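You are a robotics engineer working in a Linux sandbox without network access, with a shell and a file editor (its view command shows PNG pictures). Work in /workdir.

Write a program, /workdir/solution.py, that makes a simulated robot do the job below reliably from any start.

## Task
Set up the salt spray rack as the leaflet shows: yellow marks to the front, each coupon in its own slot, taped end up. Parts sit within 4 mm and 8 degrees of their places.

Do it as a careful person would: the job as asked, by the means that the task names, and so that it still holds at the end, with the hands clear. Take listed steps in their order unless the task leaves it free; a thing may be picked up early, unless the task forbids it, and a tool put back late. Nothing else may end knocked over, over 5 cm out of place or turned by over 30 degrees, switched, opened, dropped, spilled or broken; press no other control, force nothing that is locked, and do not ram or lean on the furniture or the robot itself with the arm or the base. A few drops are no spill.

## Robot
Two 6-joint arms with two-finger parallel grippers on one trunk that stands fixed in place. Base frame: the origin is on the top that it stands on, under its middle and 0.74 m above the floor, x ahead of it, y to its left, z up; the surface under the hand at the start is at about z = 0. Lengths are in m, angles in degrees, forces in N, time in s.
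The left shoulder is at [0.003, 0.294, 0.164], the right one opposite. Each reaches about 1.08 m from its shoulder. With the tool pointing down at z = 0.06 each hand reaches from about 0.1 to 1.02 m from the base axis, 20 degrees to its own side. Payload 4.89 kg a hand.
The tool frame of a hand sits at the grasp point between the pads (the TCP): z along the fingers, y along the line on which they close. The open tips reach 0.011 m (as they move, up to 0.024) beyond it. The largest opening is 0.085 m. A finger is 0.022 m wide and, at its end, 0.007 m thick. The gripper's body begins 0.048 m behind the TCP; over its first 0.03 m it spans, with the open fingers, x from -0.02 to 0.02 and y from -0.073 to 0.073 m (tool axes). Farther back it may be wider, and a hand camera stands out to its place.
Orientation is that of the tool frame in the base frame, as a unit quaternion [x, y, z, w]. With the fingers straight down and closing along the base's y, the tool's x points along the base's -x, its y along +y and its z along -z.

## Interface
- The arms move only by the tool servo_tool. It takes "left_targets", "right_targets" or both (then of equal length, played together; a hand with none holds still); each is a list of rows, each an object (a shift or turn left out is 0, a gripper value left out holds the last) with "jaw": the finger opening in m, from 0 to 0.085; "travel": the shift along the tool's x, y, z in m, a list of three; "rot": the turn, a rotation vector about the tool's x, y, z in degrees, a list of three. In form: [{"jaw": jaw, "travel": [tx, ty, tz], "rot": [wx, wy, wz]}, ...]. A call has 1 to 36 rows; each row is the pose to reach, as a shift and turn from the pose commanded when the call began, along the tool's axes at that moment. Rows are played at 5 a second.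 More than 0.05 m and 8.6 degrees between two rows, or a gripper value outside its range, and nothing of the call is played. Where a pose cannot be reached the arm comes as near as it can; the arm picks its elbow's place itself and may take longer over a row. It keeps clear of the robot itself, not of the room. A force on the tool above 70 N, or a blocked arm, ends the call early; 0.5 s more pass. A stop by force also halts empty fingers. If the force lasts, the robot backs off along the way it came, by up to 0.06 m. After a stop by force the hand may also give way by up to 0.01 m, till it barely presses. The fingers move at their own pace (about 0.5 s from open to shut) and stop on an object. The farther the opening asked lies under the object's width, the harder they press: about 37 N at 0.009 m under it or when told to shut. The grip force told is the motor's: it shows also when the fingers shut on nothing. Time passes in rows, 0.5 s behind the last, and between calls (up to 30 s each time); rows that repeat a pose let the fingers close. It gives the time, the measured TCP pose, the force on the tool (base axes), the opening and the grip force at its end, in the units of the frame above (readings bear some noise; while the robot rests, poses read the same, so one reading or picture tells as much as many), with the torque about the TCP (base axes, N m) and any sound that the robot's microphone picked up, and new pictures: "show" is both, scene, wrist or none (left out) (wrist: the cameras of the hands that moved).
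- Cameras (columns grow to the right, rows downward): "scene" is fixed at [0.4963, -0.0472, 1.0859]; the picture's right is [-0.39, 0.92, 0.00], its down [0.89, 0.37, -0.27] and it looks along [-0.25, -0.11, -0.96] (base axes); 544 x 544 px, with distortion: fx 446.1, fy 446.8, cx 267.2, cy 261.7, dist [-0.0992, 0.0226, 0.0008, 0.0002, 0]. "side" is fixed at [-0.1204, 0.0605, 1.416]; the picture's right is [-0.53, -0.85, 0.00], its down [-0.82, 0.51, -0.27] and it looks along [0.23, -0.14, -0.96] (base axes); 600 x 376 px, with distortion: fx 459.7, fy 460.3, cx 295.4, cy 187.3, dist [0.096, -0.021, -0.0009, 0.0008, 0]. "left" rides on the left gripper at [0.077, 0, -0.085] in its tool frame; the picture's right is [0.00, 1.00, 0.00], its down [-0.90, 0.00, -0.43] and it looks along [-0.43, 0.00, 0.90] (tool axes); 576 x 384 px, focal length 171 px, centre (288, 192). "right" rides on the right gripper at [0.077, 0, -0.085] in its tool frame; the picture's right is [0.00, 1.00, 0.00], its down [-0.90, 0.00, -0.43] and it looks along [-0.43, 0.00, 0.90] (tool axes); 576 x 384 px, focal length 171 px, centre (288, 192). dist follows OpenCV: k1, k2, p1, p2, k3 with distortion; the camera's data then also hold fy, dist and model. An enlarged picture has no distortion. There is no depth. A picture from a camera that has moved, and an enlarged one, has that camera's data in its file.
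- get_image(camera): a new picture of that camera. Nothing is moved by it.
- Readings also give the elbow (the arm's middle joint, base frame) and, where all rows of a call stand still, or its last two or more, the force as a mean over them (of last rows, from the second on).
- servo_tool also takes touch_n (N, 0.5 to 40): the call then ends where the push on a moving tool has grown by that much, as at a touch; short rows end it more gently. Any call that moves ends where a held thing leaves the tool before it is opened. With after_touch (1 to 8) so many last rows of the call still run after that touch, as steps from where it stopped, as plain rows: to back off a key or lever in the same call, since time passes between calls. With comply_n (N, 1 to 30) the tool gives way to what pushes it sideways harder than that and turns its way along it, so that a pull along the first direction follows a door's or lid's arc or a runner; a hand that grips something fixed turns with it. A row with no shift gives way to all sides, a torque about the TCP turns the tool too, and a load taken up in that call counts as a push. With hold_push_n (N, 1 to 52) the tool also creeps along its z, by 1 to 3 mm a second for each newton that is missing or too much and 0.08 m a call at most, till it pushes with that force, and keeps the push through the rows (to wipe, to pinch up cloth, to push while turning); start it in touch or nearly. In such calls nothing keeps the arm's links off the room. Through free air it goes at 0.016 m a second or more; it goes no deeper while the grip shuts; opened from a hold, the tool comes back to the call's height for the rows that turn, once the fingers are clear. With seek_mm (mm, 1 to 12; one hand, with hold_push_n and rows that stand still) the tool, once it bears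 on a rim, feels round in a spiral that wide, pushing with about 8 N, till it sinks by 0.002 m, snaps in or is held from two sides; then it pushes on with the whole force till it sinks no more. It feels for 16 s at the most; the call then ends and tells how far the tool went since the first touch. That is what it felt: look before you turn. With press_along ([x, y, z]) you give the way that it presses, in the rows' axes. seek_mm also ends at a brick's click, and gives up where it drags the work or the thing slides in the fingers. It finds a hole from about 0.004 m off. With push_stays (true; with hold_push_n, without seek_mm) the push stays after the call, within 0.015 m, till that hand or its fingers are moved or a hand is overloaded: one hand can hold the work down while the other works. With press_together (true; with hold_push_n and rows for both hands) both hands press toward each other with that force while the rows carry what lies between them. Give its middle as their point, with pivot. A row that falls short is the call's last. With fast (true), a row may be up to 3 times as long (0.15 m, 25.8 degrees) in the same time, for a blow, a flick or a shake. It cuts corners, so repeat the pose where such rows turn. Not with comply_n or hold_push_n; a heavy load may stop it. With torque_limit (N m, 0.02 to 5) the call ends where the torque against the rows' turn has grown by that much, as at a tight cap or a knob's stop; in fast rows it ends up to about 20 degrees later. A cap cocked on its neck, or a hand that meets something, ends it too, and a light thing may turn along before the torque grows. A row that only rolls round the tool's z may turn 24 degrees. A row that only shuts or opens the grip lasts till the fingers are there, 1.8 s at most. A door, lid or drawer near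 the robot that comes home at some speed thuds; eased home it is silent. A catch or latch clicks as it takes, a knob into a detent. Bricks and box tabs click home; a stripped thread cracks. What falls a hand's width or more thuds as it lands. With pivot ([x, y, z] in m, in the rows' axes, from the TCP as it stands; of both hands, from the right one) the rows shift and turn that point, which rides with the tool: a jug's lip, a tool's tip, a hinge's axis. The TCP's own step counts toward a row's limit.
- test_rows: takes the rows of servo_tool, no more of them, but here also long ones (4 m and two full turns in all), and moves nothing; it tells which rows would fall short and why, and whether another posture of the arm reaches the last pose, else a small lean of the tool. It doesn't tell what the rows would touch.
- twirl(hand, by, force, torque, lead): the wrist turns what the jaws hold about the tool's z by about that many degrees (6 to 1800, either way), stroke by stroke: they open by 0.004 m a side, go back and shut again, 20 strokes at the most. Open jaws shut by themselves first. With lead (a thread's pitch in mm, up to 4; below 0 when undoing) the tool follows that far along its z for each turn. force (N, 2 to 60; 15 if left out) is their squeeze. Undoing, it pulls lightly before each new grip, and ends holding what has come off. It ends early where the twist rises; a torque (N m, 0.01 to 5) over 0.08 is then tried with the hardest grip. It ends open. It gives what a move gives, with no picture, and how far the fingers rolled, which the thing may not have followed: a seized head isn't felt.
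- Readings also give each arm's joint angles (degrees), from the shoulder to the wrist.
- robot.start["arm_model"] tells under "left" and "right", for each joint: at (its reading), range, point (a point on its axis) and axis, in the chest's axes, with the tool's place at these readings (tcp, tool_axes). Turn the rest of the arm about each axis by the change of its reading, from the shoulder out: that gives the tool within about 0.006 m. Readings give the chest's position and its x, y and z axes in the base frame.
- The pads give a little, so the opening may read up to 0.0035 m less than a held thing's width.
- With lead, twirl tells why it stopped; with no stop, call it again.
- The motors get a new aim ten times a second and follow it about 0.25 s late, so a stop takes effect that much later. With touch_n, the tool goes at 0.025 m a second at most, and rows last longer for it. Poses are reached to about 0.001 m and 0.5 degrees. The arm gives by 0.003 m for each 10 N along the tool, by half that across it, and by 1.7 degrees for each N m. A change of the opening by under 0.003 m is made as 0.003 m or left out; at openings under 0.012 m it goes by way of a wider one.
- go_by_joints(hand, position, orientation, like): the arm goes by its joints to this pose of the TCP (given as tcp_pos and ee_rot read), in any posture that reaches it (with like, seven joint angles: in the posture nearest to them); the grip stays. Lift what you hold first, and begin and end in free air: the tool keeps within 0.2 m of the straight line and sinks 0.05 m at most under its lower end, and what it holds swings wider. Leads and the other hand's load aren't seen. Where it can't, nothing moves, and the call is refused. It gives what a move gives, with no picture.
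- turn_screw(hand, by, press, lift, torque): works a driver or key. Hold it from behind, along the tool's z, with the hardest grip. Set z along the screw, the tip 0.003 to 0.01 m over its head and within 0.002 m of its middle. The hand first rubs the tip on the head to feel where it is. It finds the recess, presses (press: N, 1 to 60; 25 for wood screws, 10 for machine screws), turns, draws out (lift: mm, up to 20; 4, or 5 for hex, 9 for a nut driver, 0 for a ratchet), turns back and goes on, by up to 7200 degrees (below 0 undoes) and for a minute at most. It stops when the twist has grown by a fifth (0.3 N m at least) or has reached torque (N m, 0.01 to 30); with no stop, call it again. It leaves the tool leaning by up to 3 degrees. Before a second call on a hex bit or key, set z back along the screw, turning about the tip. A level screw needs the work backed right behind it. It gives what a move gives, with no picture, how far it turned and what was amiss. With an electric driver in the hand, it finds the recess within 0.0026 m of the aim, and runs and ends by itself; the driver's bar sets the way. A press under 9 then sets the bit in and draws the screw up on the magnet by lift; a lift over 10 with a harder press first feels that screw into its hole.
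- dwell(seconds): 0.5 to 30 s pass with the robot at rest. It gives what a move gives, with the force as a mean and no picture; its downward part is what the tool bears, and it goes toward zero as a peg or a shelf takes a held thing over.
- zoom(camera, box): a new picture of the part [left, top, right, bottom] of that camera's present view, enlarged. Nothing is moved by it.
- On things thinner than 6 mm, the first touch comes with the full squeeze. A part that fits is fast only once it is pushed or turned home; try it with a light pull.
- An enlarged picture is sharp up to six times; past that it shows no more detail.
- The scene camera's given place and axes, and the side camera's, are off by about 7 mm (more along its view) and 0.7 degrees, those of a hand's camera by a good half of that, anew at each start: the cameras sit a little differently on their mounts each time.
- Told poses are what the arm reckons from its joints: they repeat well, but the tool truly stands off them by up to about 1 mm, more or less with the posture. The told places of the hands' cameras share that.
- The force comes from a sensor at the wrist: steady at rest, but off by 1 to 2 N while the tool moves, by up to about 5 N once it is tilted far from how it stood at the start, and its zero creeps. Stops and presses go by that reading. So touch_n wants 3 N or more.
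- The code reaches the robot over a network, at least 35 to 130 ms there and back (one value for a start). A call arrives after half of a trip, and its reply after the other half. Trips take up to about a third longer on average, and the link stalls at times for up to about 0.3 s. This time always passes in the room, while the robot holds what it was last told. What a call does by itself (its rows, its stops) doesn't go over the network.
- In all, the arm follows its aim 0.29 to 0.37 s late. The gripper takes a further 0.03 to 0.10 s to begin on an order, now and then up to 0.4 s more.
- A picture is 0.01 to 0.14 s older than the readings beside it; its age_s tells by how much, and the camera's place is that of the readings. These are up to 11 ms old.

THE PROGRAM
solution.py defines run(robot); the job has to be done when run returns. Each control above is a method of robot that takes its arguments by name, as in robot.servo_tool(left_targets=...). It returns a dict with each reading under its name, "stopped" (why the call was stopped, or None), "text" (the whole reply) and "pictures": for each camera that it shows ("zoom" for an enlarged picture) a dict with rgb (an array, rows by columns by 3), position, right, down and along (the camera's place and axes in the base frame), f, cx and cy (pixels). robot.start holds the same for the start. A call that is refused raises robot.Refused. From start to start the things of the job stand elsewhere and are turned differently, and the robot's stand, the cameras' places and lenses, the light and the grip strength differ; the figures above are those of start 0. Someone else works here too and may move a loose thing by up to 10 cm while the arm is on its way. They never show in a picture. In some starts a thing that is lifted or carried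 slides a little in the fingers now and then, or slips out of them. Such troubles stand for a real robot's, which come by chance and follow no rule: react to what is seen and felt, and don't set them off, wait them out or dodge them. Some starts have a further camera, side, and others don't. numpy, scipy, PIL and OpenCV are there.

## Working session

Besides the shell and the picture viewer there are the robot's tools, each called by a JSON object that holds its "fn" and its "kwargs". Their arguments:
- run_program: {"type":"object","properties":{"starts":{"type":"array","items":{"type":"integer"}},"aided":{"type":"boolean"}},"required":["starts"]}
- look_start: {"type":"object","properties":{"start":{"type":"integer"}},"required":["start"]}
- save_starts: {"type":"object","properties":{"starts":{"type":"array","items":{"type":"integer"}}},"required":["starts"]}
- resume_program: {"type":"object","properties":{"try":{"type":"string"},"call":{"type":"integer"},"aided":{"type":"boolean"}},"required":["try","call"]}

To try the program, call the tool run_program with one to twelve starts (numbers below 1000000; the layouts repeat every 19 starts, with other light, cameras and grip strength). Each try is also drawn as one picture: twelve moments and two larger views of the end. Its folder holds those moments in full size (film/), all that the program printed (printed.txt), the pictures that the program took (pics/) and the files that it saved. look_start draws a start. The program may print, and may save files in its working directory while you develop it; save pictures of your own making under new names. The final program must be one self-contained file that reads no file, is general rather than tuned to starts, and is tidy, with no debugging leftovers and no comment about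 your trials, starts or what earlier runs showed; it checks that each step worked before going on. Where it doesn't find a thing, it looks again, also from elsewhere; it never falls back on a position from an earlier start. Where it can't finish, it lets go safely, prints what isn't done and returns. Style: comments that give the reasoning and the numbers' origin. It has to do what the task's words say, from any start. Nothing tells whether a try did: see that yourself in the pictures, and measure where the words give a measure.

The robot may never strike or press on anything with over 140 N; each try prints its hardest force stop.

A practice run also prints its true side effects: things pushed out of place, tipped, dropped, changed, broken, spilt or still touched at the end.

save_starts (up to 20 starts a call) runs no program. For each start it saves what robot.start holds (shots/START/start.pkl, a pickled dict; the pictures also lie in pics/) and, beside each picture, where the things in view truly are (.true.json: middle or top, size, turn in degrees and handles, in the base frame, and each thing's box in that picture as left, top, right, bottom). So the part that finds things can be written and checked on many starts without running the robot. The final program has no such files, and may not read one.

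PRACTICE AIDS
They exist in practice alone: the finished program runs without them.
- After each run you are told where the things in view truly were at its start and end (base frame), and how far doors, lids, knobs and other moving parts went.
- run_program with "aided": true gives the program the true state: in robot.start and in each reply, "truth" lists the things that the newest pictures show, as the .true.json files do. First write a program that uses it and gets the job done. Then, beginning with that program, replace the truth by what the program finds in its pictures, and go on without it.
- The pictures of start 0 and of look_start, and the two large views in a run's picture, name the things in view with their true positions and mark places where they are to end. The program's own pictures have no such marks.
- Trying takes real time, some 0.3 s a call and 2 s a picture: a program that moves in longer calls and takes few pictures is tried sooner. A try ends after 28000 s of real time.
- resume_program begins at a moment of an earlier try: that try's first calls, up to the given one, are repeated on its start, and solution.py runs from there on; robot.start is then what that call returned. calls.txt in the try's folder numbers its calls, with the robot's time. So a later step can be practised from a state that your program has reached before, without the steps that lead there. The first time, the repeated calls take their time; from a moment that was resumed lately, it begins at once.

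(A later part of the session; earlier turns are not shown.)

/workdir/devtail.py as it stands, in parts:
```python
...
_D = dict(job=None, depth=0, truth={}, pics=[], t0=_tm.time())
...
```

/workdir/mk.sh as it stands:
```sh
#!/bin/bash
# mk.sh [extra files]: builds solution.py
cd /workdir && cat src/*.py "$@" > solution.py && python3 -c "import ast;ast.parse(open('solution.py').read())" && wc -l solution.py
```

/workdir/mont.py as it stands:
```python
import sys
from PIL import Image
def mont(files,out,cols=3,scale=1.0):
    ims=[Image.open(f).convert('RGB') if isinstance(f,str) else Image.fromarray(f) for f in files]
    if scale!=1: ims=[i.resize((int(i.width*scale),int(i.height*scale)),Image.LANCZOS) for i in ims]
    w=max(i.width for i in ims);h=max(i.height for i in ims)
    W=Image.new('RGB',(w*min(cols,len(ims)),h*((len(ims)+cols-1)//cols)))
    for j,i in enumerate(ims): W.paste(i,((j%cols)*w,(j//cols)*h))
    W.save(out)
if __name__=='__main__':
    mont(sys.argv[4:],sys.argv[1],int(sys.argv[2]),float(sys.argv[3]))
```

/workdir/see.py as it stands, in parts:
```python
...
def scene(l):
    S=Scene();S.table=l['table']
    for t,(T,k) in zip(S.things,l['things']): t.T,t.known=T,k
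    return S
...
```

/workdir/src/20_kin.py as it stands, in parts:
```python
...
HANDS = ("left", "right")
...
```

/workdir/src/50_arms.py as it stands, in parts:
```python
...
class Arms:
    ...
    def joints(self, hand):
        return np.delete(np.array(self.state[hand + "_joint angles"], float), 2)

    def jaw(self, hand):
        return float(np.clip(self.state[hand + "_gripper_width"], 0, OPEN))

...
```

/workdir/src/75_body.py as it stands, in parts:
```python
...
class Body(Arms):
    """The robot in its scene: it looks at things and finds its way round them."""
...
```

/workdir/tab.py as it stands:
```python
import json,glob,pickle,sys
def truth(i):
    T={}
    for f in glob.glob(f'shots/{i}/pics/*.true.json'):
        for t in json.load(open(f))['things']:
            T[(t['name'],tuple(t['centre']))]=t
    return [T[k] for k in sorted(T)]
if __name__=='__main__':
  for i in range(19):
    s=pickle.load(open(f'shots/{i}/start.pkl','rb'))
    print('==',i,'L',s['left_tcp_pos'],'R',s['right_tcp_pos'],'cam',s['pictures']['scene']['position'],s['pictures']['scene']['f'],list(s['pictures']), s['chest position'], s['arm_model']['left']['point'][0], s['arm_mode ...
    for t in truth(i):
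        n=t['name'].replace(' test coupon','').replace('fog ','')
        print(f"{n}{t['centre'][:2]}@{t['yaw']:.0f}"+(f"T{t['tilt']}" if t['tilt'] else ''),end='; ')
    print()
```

```bash
cd /workdir && cat src/80_planner.py src/90_job.py
```

```text
# ------------------------------------------------------------------ choosing how to move a part
LIFT = 0.04  # parts and fingers are drawn out this far; the deepest seat is 27 mm
Move = namedtuple("Move", "cost thing hand grasp pick put place")


def way_out(T):
    """A part that stands is drawn out along its own axis, any other straight up."""
    return T[:3, 2] if T[2, 2] > 0.85 else UP


class Place:
    """A part is let in `depth` deep to the pose T, and comes to rest at `settled`.

    Both are in the frame of `holder`: a thing, the part in another place, or None for the robot's."""

    def __init__(self, kind, holder, T, depth=0.0, settled=None):
        self.kind, self.holder, self.depth, self.part = kind, holder, depth, None
        self.T, self.settled = T, T if settled is None else settled

    def under(self):
        return self.holder.part if isinstance(self.holder, Place) else self.holder

    def ready(self):
        return self.holder is None or (self.under() is not None and self.under().known)

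    def filled(self):
        return self.part is not None and self.part.known

    def goal(self):
        return self.T if self.holder is None else self.under().T @ self.T

    def rest(self):
        return self.goal() @ inv(self.T) @ self.settled


class Planner:
    """Chooses hand and grasp for a part in the scene as it is now; `failed` counts tries that went wrong."""

    def __init__(self, body, thing, failed):
        self.body, self.scene, self.thing, self.failed = body, body.scene, thing, failed
        self.solids, self.memory = self.scene.obstacles(thing), {}

    def ways(self, hand, grasp, T):
        """The tool poses for a grasp of the part at T, one for each turn that leaves the part the same,
        with their postures and what their lean and their lack of room cost."""
        key = hand, grasp, T.tobytes()
        if key not in self.memory:
            tools = T @ self.thing.kind.alike @ grasp.T
            room = np.where(tools[:, 2, 2] < -0.25, FAR, -1)  # the hand leans by 75 degrees at most
            shares = (0, 0.2, 0.5, 1)
            back = tools[:, None] @ np.array([shift(z=-k * LIFT) for k in shares])
            out = np.array([pose(k * LIFT * way_out(T)) for k in shares]) @ tools[:, None]
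            for paths, jaw in ((back, grasp.width + PLAY), (out, grasp.width)):
                ok = room > 0
                if ok.any():
                    room[ok] = np.minimum(room[ok], Space(hand, jaw, self.solids, self.scene.table).room(paths[ok]))
            ok = room > 0.0012
            tools, room = tools[ok], room[ok]
            cost = 3 * np.maximum(1 - room / 0.004, 0) + np.maximum(1 - room / 0.012, 0) + 2 * (1 + tools[:, 2, 2])
            self.memory[key] = tools, solve_arm(hand, tools), cost
        return self.memory[key]

    def vacant(self, place):
        """Whether the part's way into a place is free of other parts."""
        G = place.goal()
        P, r = carried(np.array([pose(k * LIFT * way_out(G)) @ G for k in (0, 0.5, 1)]), self.thing.kind.spheres)
        return clearance(self.scene.obstacles(self.thing, place.under(), *self.scene.things[:4]), P, r).min() > -0.001

    def move(self, T, place):
        """The cheapest way to take the part from the pose T to a place, or None."""
        best = None
        for grasp in self.thing.kind.grasps if self.vacant(place) else ():
            if best and grasp.cost + 0.5 >= best.cost:
                break
            for hand in HANDS:
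                picks, q1, cost1 = self.ways(hand, grasp, T)
                if not len(picks):
                    continue
                puts, q2, cost2 = self.ways(hand, grasp, place.goal())
                if not len(puts):
                    continue
                cost = (grasp.cost + 1.5 * self.failed[self.thing, hand, grasp] + cost2 + 0.5 * norm((q1[:, None] - q2) * SWEEP)
                        + (cost1 + 0.2 * norm((q1 - self.body.joints(hand)) * SWEEP))[:, None])
                i, j = np.unravel_index(cost.argmin(), cost.shape)
                if not best or cost[i, j] < best.cost:
                    best = Move(cost[i, j], self.thing, hand, grasp, picks[i], puts[j], place)
        return best

    def stops(self):
        """Places where the part can be put down and taken anew: holders of the stand, free spots of the table."""
        scene, kind, X = self.scene, self.thing.kind, self.thing.middle()
        if kind in COUPONS and scene.stand.known:
            for T in sorted(scene.vacant_holders(), key=lambda T: norm(T[:3, 3] - X)):
                yield Place(kind, scene.stand, inv(scene.stand.T) @ T, HOLDER_DEPTH)
        near, far, right, left = scene.table
        P = np.stack(np.meshgrid(np.arange(near + 0.12, far - 0.1, 0.02), np.arange(right + 0.1, left - 0.1, 0.02), 0.02), -1)
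        P = P.reshape(-1, 3)
        room = np.min([s.distance(P) for s in self.solids + [s.moved(np.eye(4), 0.05) for s in (*MAST, *FOOT.values())]], 0)
        merit = np.where(room > kind.look.size + 0.015, np.minimum(room, 0.13) - 0.1 * norm(P - X), -np.inf)
        for _ in range(4):
            spot = P[merit.argmax()]
            if np.isinf(merit.max()):
                return
            merit[norm(P - spot) < 0.15] = -np.inf
            for T in kind.rests:
                centred = shift(*-apply(T, kind.look.centre)[:2]) @ T
                for yaw in (0,) if kind.round and T[2, 2] > 0.9 else range(0, 360, 45):
                    yield Place(kind, None, flat(*spot[:2], yaw) @ centred)

    def detour(self, places):
        """The move to a stop from which the part can go on to one of the places; the best of the first six."""
        found = []
        for stop in self.stops():
            first = self.move(self.thing.T, stop)
            onward = first and cheapest(self.move(stop.goal(), place) for place in places)
            if onward:
                found.append(first._replace(cost=first.cost + onward.cost))
            if len(found) == 6:
                break
        return cheapest(found)


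def cheapest(moves):
    return min(filter(None, moves), key=lambda move: move.cost, default=None)


# ------------------------------------------------------------------ the job
# Forces (N) that count as a touch: well over the sensor's drift, and too little to harm a part.
TOUCH, SNAG = 7, 15
# Told to shut this far under a part's width, the jaws press with their full force.
SQUEEZE = 0.012
# Where a part that has met the rim of its seat is tried next (m, across its axis).
NUDGES = 0.0013 * np.array([(0, 0), (0, 0), (1, 0), (-1, 0), (0, 1), (0, -1), (1, 1), (-1, -1), (1, -1), (-1, 1)])


def leaflet_steps(base):
    """What the leaflet shows, step by step; left and right are as seen from the base's yellow front.

    Combs go in with their yellow marks to the front. Their slots lean back by 20 degrees,
    and a coupon tips 3 degrees farther in its slot."""
    pockets = [Place(COMB, base, shift(x, 0, PLATE_Z), 0.007) for x in (-POCKET_X, POCKET_X)]
    sockets = [Place(COLLECTOR, base, shift(x, 0, PLATE_Z), 0.016) for x in (-SOCKET_X, SOCKET_X)]
    rows = [[Place(kind, pocket, shift(0, y - 0.0036, 0.006) @ turn("x", -20), 0.021,
                   shift(0, y - 0.004, 0.0055) @ turn("x", -23)) for kind, pocket in zip(COUPONS[i:], pockets)]
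            for i, y in ((0, 0.03), (2, 0), (4, -0.03))]
    return [pockets, *rows, sockets, [Place(FUNNEL, socket, shift(z=0.048), 0.027) for socket in sockets]]


def square(X, reach):
    return X[0] - reach, X[0] + reach, X[1] - reach, X[1] + reach


class Job(Body):
    def __init__(self, robot):
        super().__init__(robot)
        self.steps = leaflet_steps(self.scene.base)
        self.places = [place for step in self.steps for place in step]
        self.failed, self.missed = Counter(), Counter()

    # -------------------------------------------------------------- knowing where things are
    def survey(self):
        """Finds the table and what stands on it, and with that how the two cameras truly sit."""
        scene = self.scene
        for hand in HANDS:
            self.line(hand, shift(z=max(0.4 - self.tool(hand)[2, 3], 0)) @ self.tool(hand), rest=2)
        views = [self.look(hand) for hand in HANDS]
        scene.table = table_extent(views)
        views += self.sweep()
        scene.table = table_extent(views)
        # Large things first: the small ones are easier to find with the cameras set right.
        for kinds in ((LEAFLET, BASE, STAND, REST, COMB), (FUNNEL, COLLECTOR)):
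            for thing in scene.things:
                if thing.kind in kinds and not thing.known:
                    scene.find(thing, views, scene.table)
                elif thing.known:
                    thing.T = scene.match(thing, thing.T, views, STANDING, reach=0.012)[1]
            calibrate(scene.known(), views, scene.hiding)
        if not (scene.leaflet.known and scene.base.known):
            raise Trouble("the leaflet or the base is not in view")
        close = []
        for hand in HANDS[::-1]:
            for thing in (scene.base, scene.stand):
                if thing.known:
                    close += self.around(thing.points(), 0.32, 2, [hand], subject=thing, margin=0.05)
        calibrate(scene.known(), views + close, scene.hiding)
        scene.tell_ends(scene.base, close)
        if scene.stand.known:
            scene.find_coupons(close)

    def hints(self, thing):
        """Poses that a lost thing is likely to be in: where it was, or in a seat made for it."""
        hints = [thing.T] if thing.T is not None else []
        hints += [p.rest() for p in self.places if p.kind is thing.kind and p.ready() and not p.filled()]
        return hints + (self.scene.vacant_holders() if thing.kind in COUPONS and self.scene.stand.known else [])

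    def search(self, thing):
        """Looks for a lost thing round where it was, then all over the table; tells whether it was found."""
        scene = self.scene
        last = scene.stand if thing.T is None and thing.kind in COUPONS else thing
        if last.T is not None:
            X = last.middle()
            views = self.around(patch(X, 0.13), 0.34, 3, slopes=(55, 68, 80))
            scene.review(views, X)
            if scene.find(thing, views, square(X, 0.22), self.hints(thing), True) and self.inspect(thing):
                return True
        return scene.find(thing, self.sweep(), scene.table, self.hints(thing), True) and self.inspect(thing)

    def inspect(self, thing):
        """Settles from close by how a thing lies that has been seen roughly; tells whether it is there."""
        scene, X = self.scene, thing.middle()
        views = self.around(thing.points(), 0.17 + 1.2 * thing.look.size, 3, subject=thing, margin=0.035)
        thing.known = False
        scene.review(views, X)
        if scene.find(thing, views, square(X, 0.04), self.hints(thing), True):
            scene.tell_ends(thing, views)
            thing.known = scene.refit(thing, views, ANYHOW)
        self.judge(thing, views)
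        return thing.known

    def judge(self, thing, views):
        """Notes which of its places a part that has just been measured is in; tells whether it is in one."""
        for place in self.places:
            if place.part is thing:
                place.part = None
        for place in self.places:
            if place.kind is thing.kind and thing.known and place.ready() and within(thing.kind, thing.T, place.rest(), 0.015, 15):
                self.scene.refit(place.under(), views, STANDING)
                # Stricter than the task's 4 mm and 8 degrees: a comb with an end on the rim is 3.5 mm high and 4 degrees off.
                D = thing.middle() - apply(place.rest(), thing.look.centre)
                if D[2] < 0.0025 and within(thing.kind, thing.T, place.rest(), 0.004, 3.5 if thing.kind is COMB else 6):
                    place.part = thing
                    self.scene.put(thing, place.rest())
                    return True
        return False

    def refit_base(self, views):
        """Measures the base anew, and takes the parts in it along; tells whether it is there."""
        base = self.scene.base
        base.known = self.scene.refit(base, views)
        for place in self.places:
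            if place.filled() and place.ready():
                self.scene.put(place.part, place.rest())
        return base.known

    def see_load(self, also=()):
        """Measures how the held part sits now; returns the view, which also shows the points `also`."""
        grip = self.grip
        hand, thing = grip.hand, grip.thing
        if self.jaw(hand) < grip.width - SQUEEZE / 2:
            self.lose()
            raise Trouble(f"the {thing.name} has slipped out")
        view = self.look(hand, np.vstack([thing.points(), *also]), 0.02)
        T = self.scene.refit_held(thing, self.tool(hand), view)
        if T is None:
            raise Trouble(f"the {thing.name} is not seen between the fingers")
        thing.T, grip.T = T, inv(T) @ self.tool(hand)
        view.robot += thing.solids()
        return view

    # -------------------------------------------------------------- moving a part
    def stand_off(self, hand, T, jaw):
        """The pose straight behind T that has the tips clear of loose things, as far as there is room."""
        poses = np.array([T @ shift(z=-d) for d in np.arange(0, 0.101, 0.01)])
        room = Space(hand, jaw, self.scene.obstacles(), self.scene.table).room(np.stack([poses[:1].repeat(len(poses), 0), poses], 1))
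        for i in range(1, len(poses)):
            if room[i] < min(room[0] - 0.002, 0.001) or room[i] < -0.5:
                return poses[i - 1]
            if i * 0.01 >= LIFT and apply(poses[i], (0, 0, tip_reach(jaw)))[2] > OVER_LOOSE:
                break
        return poses[i]

    def withdraw(self, hand):
        self.line(hand, self.stand_off(hand, self.tool(hand), self.jaw(hand)), 0.015, rest=2)

    def pick(self, move):
        """Takes a part up; tells False, with nothing touched, if it does not lie quite as planned for."""
        scene, thing, hand, grasp = self.scene, move.thing, move.hand, move.grasp
        jaw, planned = min(grasp.width + PLAY, OPEN), thing.T
        hover = self.stand_off(hand, move.pick, jaw)
        self.set_jaw(hand, jaw)
        if not self.travel(hand, hover, [move.pick, move.put, self.stand_off(hand, move.put, jaw)]):
            raise Trouble(f"there is no way to the {thing.name}")
        known = scene.known()
        scene.review([self.look(hand)], thing.middle())
        views = [self.look(hand, thing.points())]
        thing.known = scene.refit(thing, views)
        if thing.known and thing.kind is COMB:
            scene.tell_ends(thing, views)
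        if scene.known() != known or not within(thing.kind, thing.T, planned, 0.004, 5):
            return False

        def aim():
            return min(thing.T @ thing.kind.alike @ grasp.T, key=lambda T: gap(T, move.pick)[1])

        self.settle(hand, aim() @ inv(move.pick) @ hover)
        if self.line(hand, aim(), 0.005, touch=TOUCH):
            thing.known = False
            raise Trouble(f"the fingers met something on their way to the {thing.name}")
        self.settle(hand, aim())
        thing.known = scene.refit(thing, views + [self.look(hand, thing.points())], AT_REST)
        if not thing.known:
            raise Trouble(f"the {thing.name} is not between the fingers")
        if grasp.skim and self.line(hand, shift(z=-0.007) @ self.tool(hand), 0.001, touch=TOUCH):
            # The tips swing forward as they shut; they are to end just on the surface.
            advance = (tip_reach(grasp.width) - tip_reach(jaw)) * -self.tool(hand)[2, 2]
            self.line(hand, shift(z=0.8 * advance) @ self.tool(hand))
        self.set_jaw(hand, grasp.width - SQUEEZE)
        # The jaws centre the part between them.
        T = inv(thing.T) @ self.tool(hand)
        self.grip, thing.known = Grip(hand, thing, grasp.width, T @ shift(y=(inv(T) @ inv(thing.T) @ aim())[1, 3])), False
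        if abs(self.jaw(hand) - grasp.width) > 0.005:
            self.lose()
            raise Trouble(f"the jaws did not shut on the {thing.name} as they should")
        if self.line(hand, pose(LIFT * way_out(thing.T)) @ self.tool(hand), 0.005, rest=2, touch=SNAG):
            raise Trouble(f"the {thing.name} is caught on something")
        self.see_load()
        return True

    def put(self, place):
        """Takes the held part to a place, lets it in and sees how it has come to rest."""
        scene, grip = self.scene, self.grip
        hand, thing = grip.hand, grip.thing
        tools, Q, cost = Planner(self, thing, self.failed).ways(hand, grip, place.goal())
        if not len(tools):
            raise Trouble(f"the {thing.name} does not fit in as it is held")
        chosen = tools[np.argmin(cost + 0.5 * norm((Q - self.joints(hand)) * SWEEP))]
        spin = inv(place.goal()) @ chosen @ inv(grip.T)

        def at(height, nudge=(0, 0)):
            return pose(height * way_out(place.goal())) @ place.goal() @ shift(*nudge) @ spin @ grip.T

        def height():
            return (thing.T[:3, 3] - place.goal()[:3, 3]) @ way_out(place.goal())

        def measure():
            views.append(self.see_load([patch(place.goal()[:3, 3], 0.04)]))
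            if place.holder:
                place.under().known = scene.refit(place.under(), views[-2:], STANDING)
            if not place.ready():
                raise Trouble(f"the {place.under().name} is not where it was")

        if not self.travel(hand, at(LIFT), [chosen]):
            raise Trouble(f"there is no way to carry the {thing.name}")
        views = [self.see_load([patch(place.goal()[:3, 3], 0.04)]), self.look(hand)]
        views[1].robot += thing.solids()
        scene.review(views[1:], place.goal()[:3, 3])
        if place in self.places and not self.refit_base(views) or not place.ready():
            raise Trouble("the rack is not as it was")
        for nudge in NUDGES:
            self.settle(hand, at(place.depth + 0.008))
            measure()
            self.settle(hand, at(place.depth + 0.004, nudge))
            # The arm gives by 2 mm before the touch is felt, and the part may have slid up a little.
            touched = self.line(hand, at(-0.007, nudge), 0.002, touch=TOUCH)
            if not touched or height() > 0.0025:
                self.see_load()
            if touched and height() < 0.0025:
                break
            self.line(hand, pose((place.depth + 0.008 - height()) * way_out(place.goal())) @ self.tool(hand), 0.008)
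        else:
            raise Trouble(f"the {thing.name} does not go in")
        self.grip = None
        scene.put(thing, place.rest())
        self.set_jaw(hand, grip.width + PLAY)
        self.withdraw(hand)
        views = [self.look(hand, thing.points(), 0.03)]
        if not (scene.refit(thing, views, ANYHOW) and self.judge(thing, views)):
            self.inspect(thing)

    def put_aside(self):
        """Puts the held part down at the first stop that suits the grip."""
        self.see_load()
        planner = Planner(self, self.grip.thing, self.failed)
        for stop in planner.stops():
            if planner.vacant(stop) and len(planner.ways(self.grip.hand, self.grip, stop.goal())[0]):
                return self.put(stop)
        raise Trouble("there is nowhere to put it")

    def recover(self):
        """Frees the hand after trouble. A part that cannot be put aside is lowered till it touches."""
        hand = self.busy
        if self.grip:
            with suppress(Trouble):
                self.put_aside()
        if self.grip:
            with suppress(Trouble):
                self.line(hand, shift(z=0.015 - self.tool(hand)[2, 3]) @ self.tool(hand), 0.005, touch=TOUCH)
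            self.lose()
        self.withdraw(hand)
        self.call("dwell", seconds=2)  # what has fallen comes to rest

    # -------------------------------------------------------------- the steps
    def advance(self, places):
        """Makes the easiest move that brings a part to one of the places, or nearer to it."""
        seated = [p.part for p in self.places]
        jobs = [(Planner(self, thing, self.failed), [p for p in places if p.kind is thing.kind and p.ready()])
                for thing in self.scene.known(*seated) if any(p.kind is thing.kind for p in places)]
        move = (cheapest(planner.move(planner.thing.T, p) for planner, own in jobs for p in own)
                or cheapest(planner.detour(own) for planner, own in jobs))
        if not move:
            # It may have been misjudged, or be missing: all that this step needs is looked for anew.
            self.missed.clear()
            for planner, _ in jobs:
                planner.thing.known = False
            raise Trouble(f"there is no {places[0].kind.name} that can be taken")
        self.failed[move.thing, move.hand, move.grasp] += 1
        if self.pick(move):
            self.put(move.place)
        else:
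            self.failed[move.thing, move.hand, move.grasp] -= 0.7

    def check(self):
        """Looks the finished rack over from all sides; a part that is in doubt counts as lost."""
        scene = self.scene
        views = self.around(np.vstack([p.part.points() for p in self.places]), 0.36, 4, subject=scene.base)
        self.refit_base(views)
        for thing in scene.parts:
            score, T, _ = scene.match(thing, thing.T, views, ANYHOW)
            thing.known = score >= LIKELY and within(thing.kind, T, thing.T, 0.004, 7)
        return all(place.filled() for place in self.places)

    def work(self):
        """Does one more piece of the job; tells whether all of it is done."""
        if not self.scene.base.known and self.scene.base.T is None or self.scene.leaflet.T is None:
            self.survey()
        for thing in self.scene.things:
            if not thing.known and self.missed[thing] < 2 and not self.search(thing):
                self.missed[thing] += 1
        for step in self.steps:
            places = [place for place in step if not place.filled()]
            if places:
                self.advance(places)
                return False
        return self.check()

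    def run(self):
        done, shaken, most, patience = False, False, 0, PATIENCE
        while not done and patience:
            try:
                if shaken:
                    shaken = False
                    self.recover()
                done = self.work()
            except Trouble as trouble:
                print(f"Trouble: {trouble}.")
                shaken = True
            filled = sum(place.filled() for place in self.places)
            most, patience = max(most, filled), PATIENCE if filled > most else patience - 1
        if self.scene.table is not None:
            with suppress(Trouble):
                if shaken:
                    self.recover()
                self.make_room(other(self.busy), [self.tool(other(self.busy))])
        missing = [place.kind.name for place in self.places if not place.filled()]
        print(f"Not in place: {', '.join(missing)}." if missing else "The rack is set up.")


PATIENCE = 14  # tries without one more part in its place, before the job is given up


def run(robot):
    Job(robot).run()
```

```bash
cd /workdir && cat devtail.py see.py fake.py
```

```text
# ======================= development only: logging and injected mishaps =======================
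import pickle as _pk, time as _tm, traceback as _tb, os as _os
np.set_printoptions(precision=1, suppress=True, linewidth=200)
_D = dict(job=None, depth=0, truth={}, pics=[], t0=_tm.time())
_LOG = open(_os.environ.get('DEVLOG', 'log.txt'), 'w')
def _say(*a):
    j = _D['job']; print(f"{j.state['time_s']:6.1f}", ' ' * _D['depth'], *a, file=_LOG, flush=True)
def _kn(n):
    for k in [c.name for c in COUPONS]:
        if n.startswith(k + ' '): return k
    return [k for k in ('stand', 'comb', 'collector', 'rest', 'funnel', 'base', 'leaflet') if k in n][0]
def _err(t):
    if t.T is None: return 'none'
    s = f"{np.round(t.middle() * 1e3).astype(int).tolist()} tilt {angle(t.T[:3, 2], UP):.0f} yaw {yaw_of(t.T):.0f}"
    c = _D['truth'].get(t.name)
    if c:
        x = min(c, key=lambda x: norm(np.array(x['centre']) - t.middle()))
        s += f" ERR {(t.middle() - x['centre']) * 1e3} true tilt {x['tilt']} yaw {x['yaw']:.0f}"
    return s
def _wrap(cls, name, before=None, after=None):
    f = getattr(cls, name)
    def g(self, *a, **k):
        if before: _say(name, before(self, *a, **k)); _D['depth'] += 1
        t = _tm.process_time()
        try: r = f(self, *a, **k)
        finally:
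            if before: _D['depth'] -= 1
        if after:
            s = after(self, r, *a, **k)
            if s: _say(name, '->', s, f'[{_tm.process_time() - t:.0f}s]' if _tm.process_time() - t > 2 else '')
        return r
    setattr(cls, name, g)
_call = Arms.call
def _call2(self, name, **k):
    r = _call(self, name, **k); _D['n'] = _D.get('n', 0) + 1
    if r.get('truth'):
        tr = {}
        for x in r['truth']: tr.setdefault(_kn(x['name']), []).append(x)
        _D['truth'] = tr
    if r.get('stopped') and 'as was asked' not in r['stopped']: _say('STOP', r['stopped'], f"call {_D['n']}")
    if 'heard' in r.get('text', ''): _say('HEARD', r['text'].split('heard')[1][:30].split('\n')[0])
    return r
Arms.call = _call2
_look = Body.look
def _look2(self, hand, *a, **k):
    v = _look(self, hand, *a, **k); v.id = len(_D['pics'])
    p = {n: x for n, x in self.state['pictures']['zoom'].items()}
    if 'rgb' in p and p['rgb'].size > 100: p['jpg'] = cv2.imencode('.jpg', p.pop('rgb'), [1, 97, cv2.IMWRITE_JPEG_SAMPLING_FACTOR, cv2.IMWRITE_JPEG_SAMPLING_FACTOR_444])[1]
    c = self.cameras[hand]
    _D['pics'].append(dict(hand=hand, T=self.tool(hand), w=self.jaw(hand), q={h: self.joints(h) for h in HANDS}, pic=p, truth=_D['truth'], call=_D['n'],
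                           cam=(c.error, c.gain), things=[(t.T, t.known) for t in self.scene.things], table=self.scene.table))
    return v
Body.look = _look2
_ids = lambda V: str([getattr(v, 'id', -1) for v in V])
_match = Scene.match
def _match2(self, *a, **k):
    r = _match(self, *a, **k); _D['score'] = r[0]; _D['best'] = max(_D.get('best', 0), r[0]); return r
Scene.match = _match2
def _best():
    b = _D.get('best', 0); _D['best'] = 0; return f'{b:.2f}'
def _cams(j): return ' '.join(f"{h} {np.r_[c.error[:3, 3] * 1e3, rotvec(c.error)]}" for h, c in j.cameras.items())
_wrap(Job, 'survey', lambda s: '', lambda s, r: f"table {s.scene.table.round(3).tolist()} {_cams(s)}\n" + '\n'.join(f'          {t.name} {t.known} {_err(t)}' for t in s.scene.things))
_wrap(Job, 'search', lambda s, t: f"{t.name} call {_D['n']}", lambda s, r, t: f'{r} {_err(t)}')
_wrap(Job, 'inspect', lambda s, t: t.name, lambda s, r, t: f'{r} {_err(t)}')
_wrap(Job, 'pick', lambda s, m: f"{m.thing.name} {m.hand} cost {m.cost:.1f} g{m.thing.kind.grasps.index(m.grasp)} w{m.grasp.width * 1e3:.0f} lean {angle(m.pick[:3, 2], -UP):.0f}/{angle(m.put[:3, 2], -UP):.0f} {'' if m.place in s.places else 'DETOUR'} call {_D['n']}", lambda s, r, m: '' if r else 'REPLAN')
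_wrap(Job, 'put', lambda s, p: f"{p.kind.name} {'' if p in s.places else 'ASIDE'} call {_D['n']}", lambda s, r, p: 'filled' if p.filled() else 'NOT FILLED' if p in s.places else '')
_wrap(Job, 'recover', lambda s: f"call {_D['n']}")
_wrap(Job, 'check', lambda s: '', lambda s, r: f'{r} lost {[t.name for t in s.scene.lost()]}')
_wrap(Planner, 'detour', None, lambda s, r, p: f'{s.thing.name} {r and round(r.cost, 1)}')
_wrap(Body, 'drive', None, lambda s, r, h, q: '' if r else f'NO ROUTE {h} {s.joints(h)} {q}')
_wrap(Scene, 'find', None, lambda s, r, t, V, *a, **k: f'{t.name} {r} {_best()} {_ids(V)} {_err(t) if r else ""}')
_wrap(Scene, 'refit', None, lambda s, r, t, V, *a, **k: f"{t.name} {'ok' if r else 'FAILED'} {_D['score']:.2f} {_ids(V)} {_err(t)}" + _best()[:0])
_review = Scene.review
def _review2(self, V, X):
    k = self.known(); _review(self, V, X); _best()
    g = [t.name for t in k if not t.known]
    if g: _say('GONE', g, _ids(V))
Scene.review = _review2
_held = Scene.refit_held
def _held2(self, t, tool, v):
    _best(); T0 = t.T; T = _held(self, t, tool, v)
    if T is None: _say('held NOT SEEN', _best(), _ids([v])); return T
    t.T = T; d = (t.middle() - apply(T0, t.look.centre)) @ tool[:3, :3] * 1e3
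    _say('held', _best(), _ids([v]), 'SLID' if norm(d) > 3 else '', d, rotvec(inv(tool) @ T @ inv(T0) @ tool), _err(t).partition('ERR')[2]); return T
Scene.refit_held = _held2
_judge = Job.judge
def _judge2(self, t, V):
    T = t.T; r = _judge(self, t, V)
    near = [p for p in self.places if p.kind is t.kind and p.ready() and norm(p.rest()[:3, 3] - T[:3, 3]) < .02]
    if near: _say('judge', r, (apply(T, t.look.centre) - apply(near[0].rest(), t.look.centre)) * 1e3, f'{offset(t.kind, T, near[0].rest())[1]:.1f}')
    return r
Job.judge = _judge2
_line = Arms.line
def _line2(self, hand, T, step=.03, rest=0, touch=None):
    r = _line(self, hand, T, step, rest, touch)
    if touch and (r or step < .003): _say('TOUCH' if step > .003 else 'insert', r, 'short by', f'{norm(self.tool(hand)[:3, 3] - T[:3, 3]) * 1e3:.1f}', f"call {_D['n']}")
    return r
Arms.line = _line2
_init = Trouble.__init__
def _init2(self, m): _init(self, m); _say('TROUBLE', m)
Trouble.__init__ = _init2

def run(robot):
    j = _D['job'] = Job(robot); _D['n'] = 0
    if 'inject' in globals(): inject(j)
    try: j.run()
    except Exception: _tb.print_exc(limit=-4); _say(_tb.format_exc())
    _say('END', f"calls {_D['n']} pics {len(_D['pics'])} cpu {_tm.process_time():.0f} real {_tm.time() - _D['t0']:.0f}")
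    if 'DEVLOG' not in _os.environ: _pk.dump(_D['pics'], open('log.pkl', 'wb'))
# see.py run id id ...: draws logged views with the things as the program had them at the next view
from vd import *
def load(r): return pickle.load(open(f'/workdir/runs/{r}/log.pkl','rb'))
def view(l):
    p=dict(l['pic'],rgb=rgb(l));c=Camera(p);c.error,c.gain=l['cam'];return mkview(l,{l['hand']:c})
def scene(l):
    S=Scene();S.table=l['table']
    for t,(T,k) in zip(S.things,l['things']): t.T,t.known=T,k
    return S
if __name__=='__main__':
    L=load(sys.argv[1]);ims=[]
    for a in sys.argv[2:]:
        i=int(a.rstrip('r'));v=view(L[i]);S=scene(L[i])
        im=draw(v,[] if a.endswith('r') else [(t.look,t.T) for t in S.things if t.T is not None],S.hiding(None));cv2.putText(im,a,(5,20),0,.7,(255,255,255),2);ims.append(im)
    mont(ims,'v/a.png',min(3,len(ims)))
# a kinematic stand-in for the robot with perfect sight, to check plans without the simulator
from dev import *
import sys,time,os
def go(arg):
    i,seed=arg;G={'__name__':'x'};os.environ['DEVLOG']=f'/workdir/v/fake{i}_{seed}.txt'
    exec(compile(open('solution.py').read(),'solution.py','exec'),G);globals().update({k:v for k,v in G.items() if k not in('start','truth','__name__')})
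    class Fake:
        class Refused(Exception): pass
        def __init__(s,i):
            s.start=start(i);s.st={k:v for k,v in s.start.items() if k not in('pictures','truth')};s.width=None
        def servo_tool(s,**k):
            for h in HANDS:
                if h+'_targets' in k:
                    rows=k[h+'_targets'];assert len(rows)<=36
                    T0=pose(s.st[h+'_tcp_pos'],Rotation.from_quat(s.st[h+'_ee_rot']).as_matrix());last=np.eye(4)
                    for r in rows:
                        D=small([*r.get('travel',(0,0,0)),*np.radians(r.get('rot',(0,0,0)))]);g=gap(last,D);assert g[0]<=.05 and g[1]<=8.6,g;last=D
                        if 'jaw' in r: s.st[h+'_gripper_width']=s.width if s.width and r['jaw']<s.width else r['jaw']
                    T=T0@last;s.st[h+'_tcp_pos']=T[:3,3];s.st[h+'_ee_rot']=Rotation.from_matrix(T[:3,:3]).as_quat();q=solve_arm(h,T)[0]
                    if np.isnan(q).any():
                        lo,hi=G['Q_LOW'].copy(),G['Q_HIGH'].copy();G['Q_LOW']-=4;G['Q_HIGH']+=4;q=solve_arm(h,T)[0];G['Q_LOW'][:]=lo;G['Q_HIGH'][:]=hi;assert not np.isnan(q).any()
                    s.st[h+'_joint angles']=np.insert(q,2,0);s.st['time_s']+=.5+len(rows)*.2
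            return dict(s.st,stopped=None)
        def dwell(s,**k): return dict(s.st,stopped=None)
    f=Fake(i);tr=truth(i);W=[(G['_kn'](t['name']),flat(*t['centre'][:2],t['yaw'],t['foot_top_z'][0])) for t in tr]
    rest=[T for n,T in W if n=='rest'];tab=TABLES[i]
    class V: robot=[]
    def look(s,*a,**k): G['_D']['pics'].append(0);v=V();v.robot=[];return v
    Body.look=look;G['table_extent']=lambda v:tab;G['calibrate']=lambda *a:None
    Scene.match=lambda s,t,T,*a,**k:(G['_D'].update(score=.7) or .7,T,100);Scene.tell_ends=lambda *a:None;Scene.refit_held=lambda s,t,*a:t.T
    def find(s,t,*a,**k):
        if t.T is not None: s.put(t,t.T);return True
        for n,T in W:
            if n==t.name and all(o.T is None or norm(o.T[:3,3]-T[:3,3])>.001 for o in s.things): s.put(t,T);return True
        return False
    Scene.find=find;Scene.find_coupons=lambda s,v:[find(s,t) for t in s.lost()]
    pk=Job.pick
    def pick(s,m):
        f.width=m.grasp.width
        return pk(s,m)
    Job.pick=pick;ln=Arms.line
    def line(s,h,T,step=.03,rest=0,touch=None):
        if step==.002: ln(s,h,pose(.007*unit(s.tool(h)[:3,3]-T[:3,3]))@T);return True
        return ln(s,h,T,step,rest,touch)
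    Arms.line=line
    if seed: SCRAMBLE(G,seed)
    t=time.time();out=[];G['print']=lambda *a,**k:print(*a,**k) if 'file' in k else out.append(' '.join(map(str,a)))
    G['run'](f);L=open(os.environ['DEVLOG']).read().split('\n')
    picks=' '.join(f"{w[2][:4]}:{w[3][0]}{w[5]}"+('F' if w[7]=='w4' else '')+('D' if 'DETOUR' in w else '') for w in map(str.split,L) if len(w)>6 and w[1]=='pick')
    print(i,seed,f"{time.time()-t:.0f}s {f.st['time_s']:.0f}",picks,[o for o in out if 'set up' not in o],'NOROUTE'*any('NO ROUTE' in l for l in L),flush=True)
TABLES=pickle.load(open('tables.pkl','rb'))
def SCRAMBLE(G,seed):
    # after the survey, lays one part down somewhere at random near its way to the rack
    Job=G['Job'];adv=Job.advance;rng=np.random.default_rng(seed);which=rng.integers(12);st={'n':0}
    def advance(s,places):
        if sum(p.filled() for p in s.places)==which and not st['n']:
            st['n']=1;t=[t for t in s.scene.known(*[p.part for p in s.places]) if t.kind is places[0].kind][0];a,b=t.middle(),places[0].goal()[:3,3]
            rests=t.kind.rests+([pose((0,0,.026))@turn('x',180)] if t.kind is COMB else [])
            for _ in range(500):
                X=a+rng.uniform()*(b-a)+rng.normal(0,.04,3);R=rests[rng.integers(len(rests))];T=flat(*X[:2],rng.uniform(0,360))@R
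                P=apply(T,t.look.spot)
                if min(x.distance(P).min() for x in s.scene.obstacles(t)+MAST+list(FOOT.values()))>.001 and P[:,0].max()<s.scene.table[1] and P[:,0].min()>s.scene.table[0]: s.scene.put(t,T);G['_say']('SCRAMBLED',t.name,T.round(2).tolist());break
        return adv(s,places)
    Job.advance=advance
if __name__=='__main__':
    from multiprocessing import Pool
    args=[tuple(map(int,(a+':0').split(':')[:2])) for a in sys.argv[1:]]
    with Pool(2,maxtasksperchild=1) as p: p.map(go,args,1)
```

```bash
cd /workdir && cat dev.py vd.py; grep -n "NO ROUTE\|TROUBLE\|pick" v/fake8_0.txt | cut -c1-200 | head -30; grep -n "NO ROUTE\|TROUBLE\|pick" runs/007_start0/log.txt | cut -c1-200 | head -30
```

```text
import pickle,numpy as np,cv2,json,glob
from PIL import Image
from scipy.spatial.transform import Rotation as Ro
from mont import mont
from tab import truth
np.set_printoptions(precision=4,suppress=True,linewidth=160)
def start(i): return pickle.load(open(f'/workdir/shots/{i}/start.pkl','rb'))
def proj(p,X):
    X=np.asarray(X,float);d=X-p['position']
    z=d@p['along'];x=d@p['right']/z;y=d@p['down']/z
    if p.get('dist') is not None:
        k1,k2,p1,p2,k3=p['dist'];r=x*x+y*y;g=1+r*(k1+r*(k2+r*k3))
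        x,y=x*g+2*p1*x*y+p2*(r+2*x*x),y*g+p1*(r+2*y*y)+2*p2*x*y
    return np.stack([p['cx']+p['f']*x,p['cy']+p.get('fy',p['f'])*y],-1),z
def ortho(p,z=0,x0=-0.25,x1=0.9,y0=-1.0,y1=1.0,res=0.002):
    xs=np.arange(x1,x0,-res);ys=np.arange(y1,y0,-res)
    X=np.stack(np.broadcast_arrays(xs[:,None],ys[None],z),-1)
    uv,d=proj(p,X);uv[d<0.01]=-9
    return cv2.remap(p['rgb'],uv[...,0].astype('f')-.5,uv[...,1].astype('f')-.5,cv2.INTER_LINEAR)
def loadpic(f):
    p=json.load(open(f.replace('.png','.json')));p={k:(np.array(v) if isinstance(v,list) else v) for k,v in p.items()};p['rgb']=np.array(Image.open(f).convert('RGB'));return p
def plane(p,T,x0,x1,y0,y1,res,grid=0.01):
    xs=np.arange(x0,x1,res);ys=np.arange(y1,y0,-res)
    X=np.stack(np.broadcast_arrays(xs[None],ys[:,None],0.),-1)@T[:3,:3].T+T[:3,3]
    uv,d=proj(p,X);uv[d<0.01]=-9
    im=cv2.remap(p['rgb'],uv[...,0].astype('f')-.5,uv[...,1].astype('f')-.5,cv2.INTER_CUBIC)
    im=np.clip(im*1.5,0,255).astype('u1')
    if grid:
      for x in np.arange(np.ceil(x0/grid),x1/grid)*grid:
        c=int(round((x-x0)/res));im[:8,c:c+1]=(255,255,0);im[::6,c:c+1]=(255,255,0);cv2.putText(im,f'{x*1000:.0f}',(c+2,18),0,.33,(255,255,255))
      for y in np.arange(np.ceil(y0/grid),y1/grid)*grid:
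        c=int(round((y1-y)/res));im[c:c+1,:8]=(255,255,0);im[c:c+1,::6]=(255,255,0);cv2.putText(im,f'{y*1000:.0f}',(2,c-2),0,.33,(255,255,255))
    return im
def loadlog(d):
    L=pickle.load(open(f'/workdir/runs/{d}/log.pkl','rb'))
    return L
def rgb(l): return cv2.imdecode(l['pic']['jpg'],1)
# vision development helpers
from dev import *
import time,sys,os
for f in sorted(glob.glob('/workdir/src/*.py')): exec(compile(open(f).read(),f,'exec'))
KINDS={k.name:k for k in (LEAFLET,BASE,STAND,REST,COMB,FUNNEL,COLLECTOR,*COUPONS)};LOOKS={n:k.look for n,k in KINDS.items()};COLOURS=[k.name for k in COUPONS]
RUNS=['006_start%d'%i for i in (0,1,4,5,6,7,10,11,13,15,18,22)]+['005_start12','005_start3']
def kname(n):
    for k in COLOURS:
        if n.startswith(k+' '): return k
    return [k for k in ('stand','comb','collector','rest','funnel','base','leaflet') if k in n][0]
def tpose(t):
    k=kname(t['name']);c=t['centre']
    if t['tilt']>2: return None
    return flat(c[0],c[1],t['yaw'],t['foot_top_z'][0])
def mkview(l,cams):
    h=l['hand'];sp=hand_spheres(l['w'])
    rob=[Solid(l['T']@shift(*s[:3]),(0,0,0),s[3],True) for s in sp[:-3]]+arm_solids(h,l['q'][h],[],.01)[:7]+arm_solids(other(h),l['q'][other(h)],hand_spheres(OPEN),.01)+MAST
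    v=View(dict(l['pic'],rgb=rgb(l)),cams[h],l['T'],rob);v.l=l;return v
def draw(v,items,solids=(),gain=1.25):
    im=np.clip(v.rgb*gain,0,255).astype('u1').copy()
    for look,T in items:
        e=Edges(v,look,T,list(solids),.001)
        if len(e.X):
            ok=np.max(e.merit*np.exp(-.5*(e.offset/1.3)**2),1)/e.full
            for u,o in zip(v.project(e.X),ok): cv2.circle(im,tuple((u*16).round().astype(int)),14,(0,255,0) if o>.4 else (255,0,255),-1,cv2.LINE_AA,4)
    return im
def whitebal(L,cams):
    for h in HANDS:
        px=np.vstack([rgb(l)[::4,::4].reshape(-1,3) for l in L if l['hand']==h and l['tag'].startswith('survey')]).astype(float)
        c=colour(px);m=(c[:,0]<-.4)&(c[:,1]>.1)&(c[:,2]>4.1)
        cams[h].gain=TABLE_RGB/np.median(px[m],0)
class Th:
    def __init__(s,name,T): s.name=name;s.look=LOOKS[name];s.T=T
    def solids(s): return [x.moved(s.T) for x in s.look.solids]
def err(c): return np.r_[c.error[:3,3]*1e3,rotvec(c.error)].round(2)
def world0(L):
    W=[]
    for l in L:
        if not l['tag'].startswith('survey'): break
        for t in l['truth']:
            T=tpose(t);k=kname(t['name'])
            if T is not None and not any(w.name==k and norm(w.T[:3,3]-T[:3,3])<.01 for w in W): W.append(Th(k,T))
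    return W
def hider(W): return lambda t:[s for w in W if w is not t and norm(w.T[:2,3]-t.T[:2,3])<.3+w.look.size for s in w.solids()]
def calibrated(r):
    L=loadlog(r);c=pickle.load(open(f'runs/{r}/cal.pkl','rb'));cams={h:Camera() for h in HANDS}
    for h in HANDS: cams[h].error,cams[h].gain=c['cams'][h]
    return L,cams,c
2:  47.4   drive -> NO ROUTE left [-120.   -20.    70.    50.    90.   -26.3] [ 60.  -20.   70.   50.   90.  -26.3] [3s]
3:  47.4   drive -> NO ROUTE left [-120.   -20.    70.    50.    90.   -26.3] [ 75.  -20.   70.   50.   90.  -26.3] [3s]
4:  47.4   drive -> NO ROUTE left [-120.   -20.    70.    50.    90.   -26.3] [ 90.  -20.   70.   50.   90.  -26.3] [3s]
22:  91.6  pick comb left cost 1.7 g0 w58 lean 0/0  call 34
32: 123.0  pick comb right cost 1.8 g0 w58 lean 0/0  call 46
42: 152.8  pick red right cost 0.4 g0 w50 lean 0/20  call 60
52: 178.2  pick purple right cost 0.7 g0 w50 lean 0/20  call 74
62: 205.9  pick nickel left cost 0.9 g0 w50 lean 0/20  call 89
63: 210.1   drive -> NO ROUTE left [ 60.  -40.   90.   50.   90.  100.8] [-54.2 -33.6 147.  113.5  90.  122.8] [4s]
64: 217.1   drive -> NO ROUTE left [ -0.  -20.   70.   50.   90.  100.8] [-54.2 -33.6 147.  113.5  90.  122.8] [3s]
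65: 217.1   TROUBLE there is no way to the nickel
67: 218.6  pick nickel left cost 1.1 g1 w50 lean 10/10  call 97
68: 219.5   drive -> NO ROUTE left [ -0.  -15.9  59.8  43.9  90.  100.8] [-44.8 -23.  141.3 111.6  97.4 132.6] [3s]
69: 222.8   drive -> NO ROUTE left [ -0.  -20.   70.   50.   90.  100.8] [-44.8 -23.  141.3 111.6  97.4 132.6] [3s]
70: 222.8   TROUBLE there is no way to the nickel
72: 224.3  pick nickel left cost 1.1 g2 w50 lean 10/10  call 103
73: 225.2   drive -> NO ROUTE left [ -0.  -15.9  59.8  43.9  90.  100.8] [-44.8 -23.  141.3 111.6  97.4 -47.4] [3s]
74: 228.5   drive -> NO ROUTE left [ -0.  -20.   70.   50.   90.  100.8] [-44.8 -23.  141.3 111.6  97.4 -47.4] [2s]
75: 228.5   TROUBLE there is no way to the nickel
77: 230.0  pick nickel left cost 1.5 g3 w50 lean 20/0  call 109
78: 230.9   drive -> NO ROUTE left [ -0.  -15.9  59.8  43.9  90.  100.8] [-37.8 -13.9 134.  104.7 102.9 141. ] [2s]
79: 234.2   drive -> NO ROUTE left [ -0.  -20.   70.   50.   90.  100.8] [-37.8 -13.9 134.  104.7 102.9 141. ] [3s]
80: 234.2   TROUBLE there is no way to the nickel
82: 235.7  pick nickel left cost 1.5 g4 w50 lean 20/0  call 115
83: 236.6   drive -> NO ROUTE left [ -0.  -15.9  59.8  43.9  90.  100.8] [-37.8 -13.9 134.  104.7 102.9 -39. ] [3s]
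84: 239.9   drive -> NO ROUTE left [ -0.  -20.   70.   50.   90.  100.8] [-37.8 -13.9 134.  104.7 102.9 -39. ] [3s]
85: 239.9   TROUBLE there is no way to the nickel
87: 241.4  pick black left cost 1.6 g3 w50 lean 20/0  call 121
88: 242.3   drive -> NO ROUTE left [ -0.  -15.9  59.8  43.9  90.  100.8] [-47.2 -26.1 141.7 102.5 105.2 131.6] [3s]
89: 245.6   drive -> NO ROUTE left [ -0.  -20.   70.   50.   90.  100.8] [-47.2 -26.1 141.7 102.5 105.2 131.6] [3s]
35: 102.7  pick comb right cost 1.7 g0 w58 lean 0/0  call 53
37: 118.5  pick -> REPLAN 
38: 118.5  pick comb right cost 2.3 g3 w58 lean 15/15  call 59
40: 126.4  pick -> REPLAN 
43: 126.4  pick comb right cost 14.0 g125 w58 lean 45/45 DETOUR call 64
44: 138.1   drive -> NO ROUTE right [-56.6 -15.5 138.5 119.1 104.4 -73.7] [-128.2  -13.8  142.8   89.6   66.7 -154.5] [3s]
45: 149.4   drive -> NO ROUTE right [  0.1 -20.1  70.1  50.3  90.  -72.8] [-128.2  -13.8  142.8   89.6   66.7 -154.5] [3s]
46: 149.4   TROUBLE there is no way to the comb
50: 157.3  pick comb right cost 14.4 g126 w58 lean 45/45 DETOUR call 70
51: 167.6   drive -> NO ROUTE right [  0.1 -16.1  59.9  44.2  90.  -72.8] [-128.2  -13.8  142.8   89.6   66.7   25.5] [4s]
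52: 175.5   drive -> NO ROUTE right [ -0.1 -20.1  70.   50.2  90.  -72.9] [-128.2  -13.8  142.8   89.6   66.7   25.5] [4s]
53: 175.5   TROUBLE there is no way to the comb
57: 183.6  pick comb left cost 14.5 g142 w58 lean 30/60 DETOUR call 76
82: 325.0  pick comb left cost 3.3 g6 w58 lean 60/30  call 157
84: 335.0  pick -> REPLAN 
85: 335.0  pick comb right cost 4.0 g7 w58 lean 60/30  call 163
87: 351.1  pick -> REPLAN 
95: 379.4  pick comb left cost 3.4 g9 w58 lean 60/30  call 184
97: 399.9  pick -> REPLAN 
98: 399.9  pick comb right cost 4.1 g15 w58 lean 44/45  call 192
100: 409.0  pick -> REPLAN 
108: 437.3  pick comb left cost 3.7 g6 w58 lean 60/30  call 210
110: 451.6  pick -> REPLAN 
111: 451.6  pick comb right cost 4.4 g7 w58 lean 60/30  call 216
113: 462.8  pick -> REPLAN 
121: 493.8  pick comb left cost 3.9 g9 w58 lean 60/30  call 235
123: 507.6  pick -> REPLAN 
124: 507.6  pick comb right cost 4.6 g15 w58 lean 44/45  call 241
126: 518.9  pick -> REPLAN 
134: 548.7  pick comb left cost 4.2 g6 w58 lean 60/30  call 259
```

```bash
cd /workdir && export OMP_NUM_THREADS=1 && cat >> devtail.py <<'EOF'
EOF
cat > dbg1.py <<'EOF'
# dump the state at NO ROUTE
_drive0 = Body.drive
def _drive3(self, h, q):
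    r = _drive0(self, h, q)
    if not r:
        _D.setdefault('nr', []).append(dict(h=h, q=q, J={a: self.joints(a) for a in HANDS}, jaw=self.jaw(h), things=[(t.T, t.known) for t in self.scene.things], table=self.scene.table, grip=self.grip is not None))
        _pk.dump(_D['nr'], open(_os.environ['DEVLOG'] + '.nr', 'wb'))
    return r
Body.drive = _drive3
PATIENCE = 4
EOF
./mk.sh devtail.py dbg1.py && timeout 550 python3 fake.py 8 14 17 2 5 6 7 | cut -c1-260
```

```text
1974 solution.py
14 0 33s 322 comb:r1.7 comb:l2.0 purp:r1.1 red:r1.3 nick:l1.3 nick:l1.2 nick:l1.5 nick:l1.6 ['Trouble: there is no way to the nickel.', 'Trouble: there is no way to the nickel.', 'Trouble: there is no way to the nickel.', 'Trouble: there is no way to the nicke
8 0 41s 236 comb:l1.7 comb:r1.8 red:r0.4 purp:r0.7 nick:l0.9 nick:l1.1 nick:l1.1 nick:l1.5 ['Trouble: there is no way to the nickel.', 'Trouble: there is no way to the nickel.', 'Trouble: there is no way to the nickel.', 'Trouble: there is no way to the nickel
2 0 26s 881 comb:r1.8 comb:l3.5 red:r0.5 purp:r0.6 nick:r0.7 blac:r5.8F bras:r0.4 gree:r0.5 coll:r0.3 coll:r1.0 funn:l0.4 funn:r0.8 [] NOROUTE
17 0 38s 227 comb:r2.1 comb:r5.8 purp:l2.0 red:l3.7 nick:l2.6 nick:l2.5 nick:l2.9 nick:l2.9 ['Trouble: there is no way to the nickel.', 'Trouble: there is no way to the nickel.', 'Trouble: there is no way to the nickel.', 'Trouble: there is no way to the nicke
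6 0 20s 419 comb:l1.8 comb:l2.3 red:l0.7 purp:r0.9 blac:r1.0 nick:r1.2 gree:r0.7 bras:r0.9 coll:l0.4 coll:r1.2 funn:r0.5 funn:l1.2 [] NOROUTE
7 0 11s 388 comb:l1.5 comb:l1.7 red:l0.6 purp:l0.7 blac:r0.7 nick:r0.9 gree:r0.6 bras:r0.7 coll:l0.5 coll:l0.9 funn:l0.5 funn:r1.1 [] NOROUTE
5 0 42s 886 comb:l1.8 comb:r3.8 red:r0.5 purp:r0.7 blac:r0.9 nick:r0.9 gree:r0.6 bras:r0.6 coll:r0.7 coll:r1.8 funn:r0.2 funn:l0.3 [] NOROUTE
```

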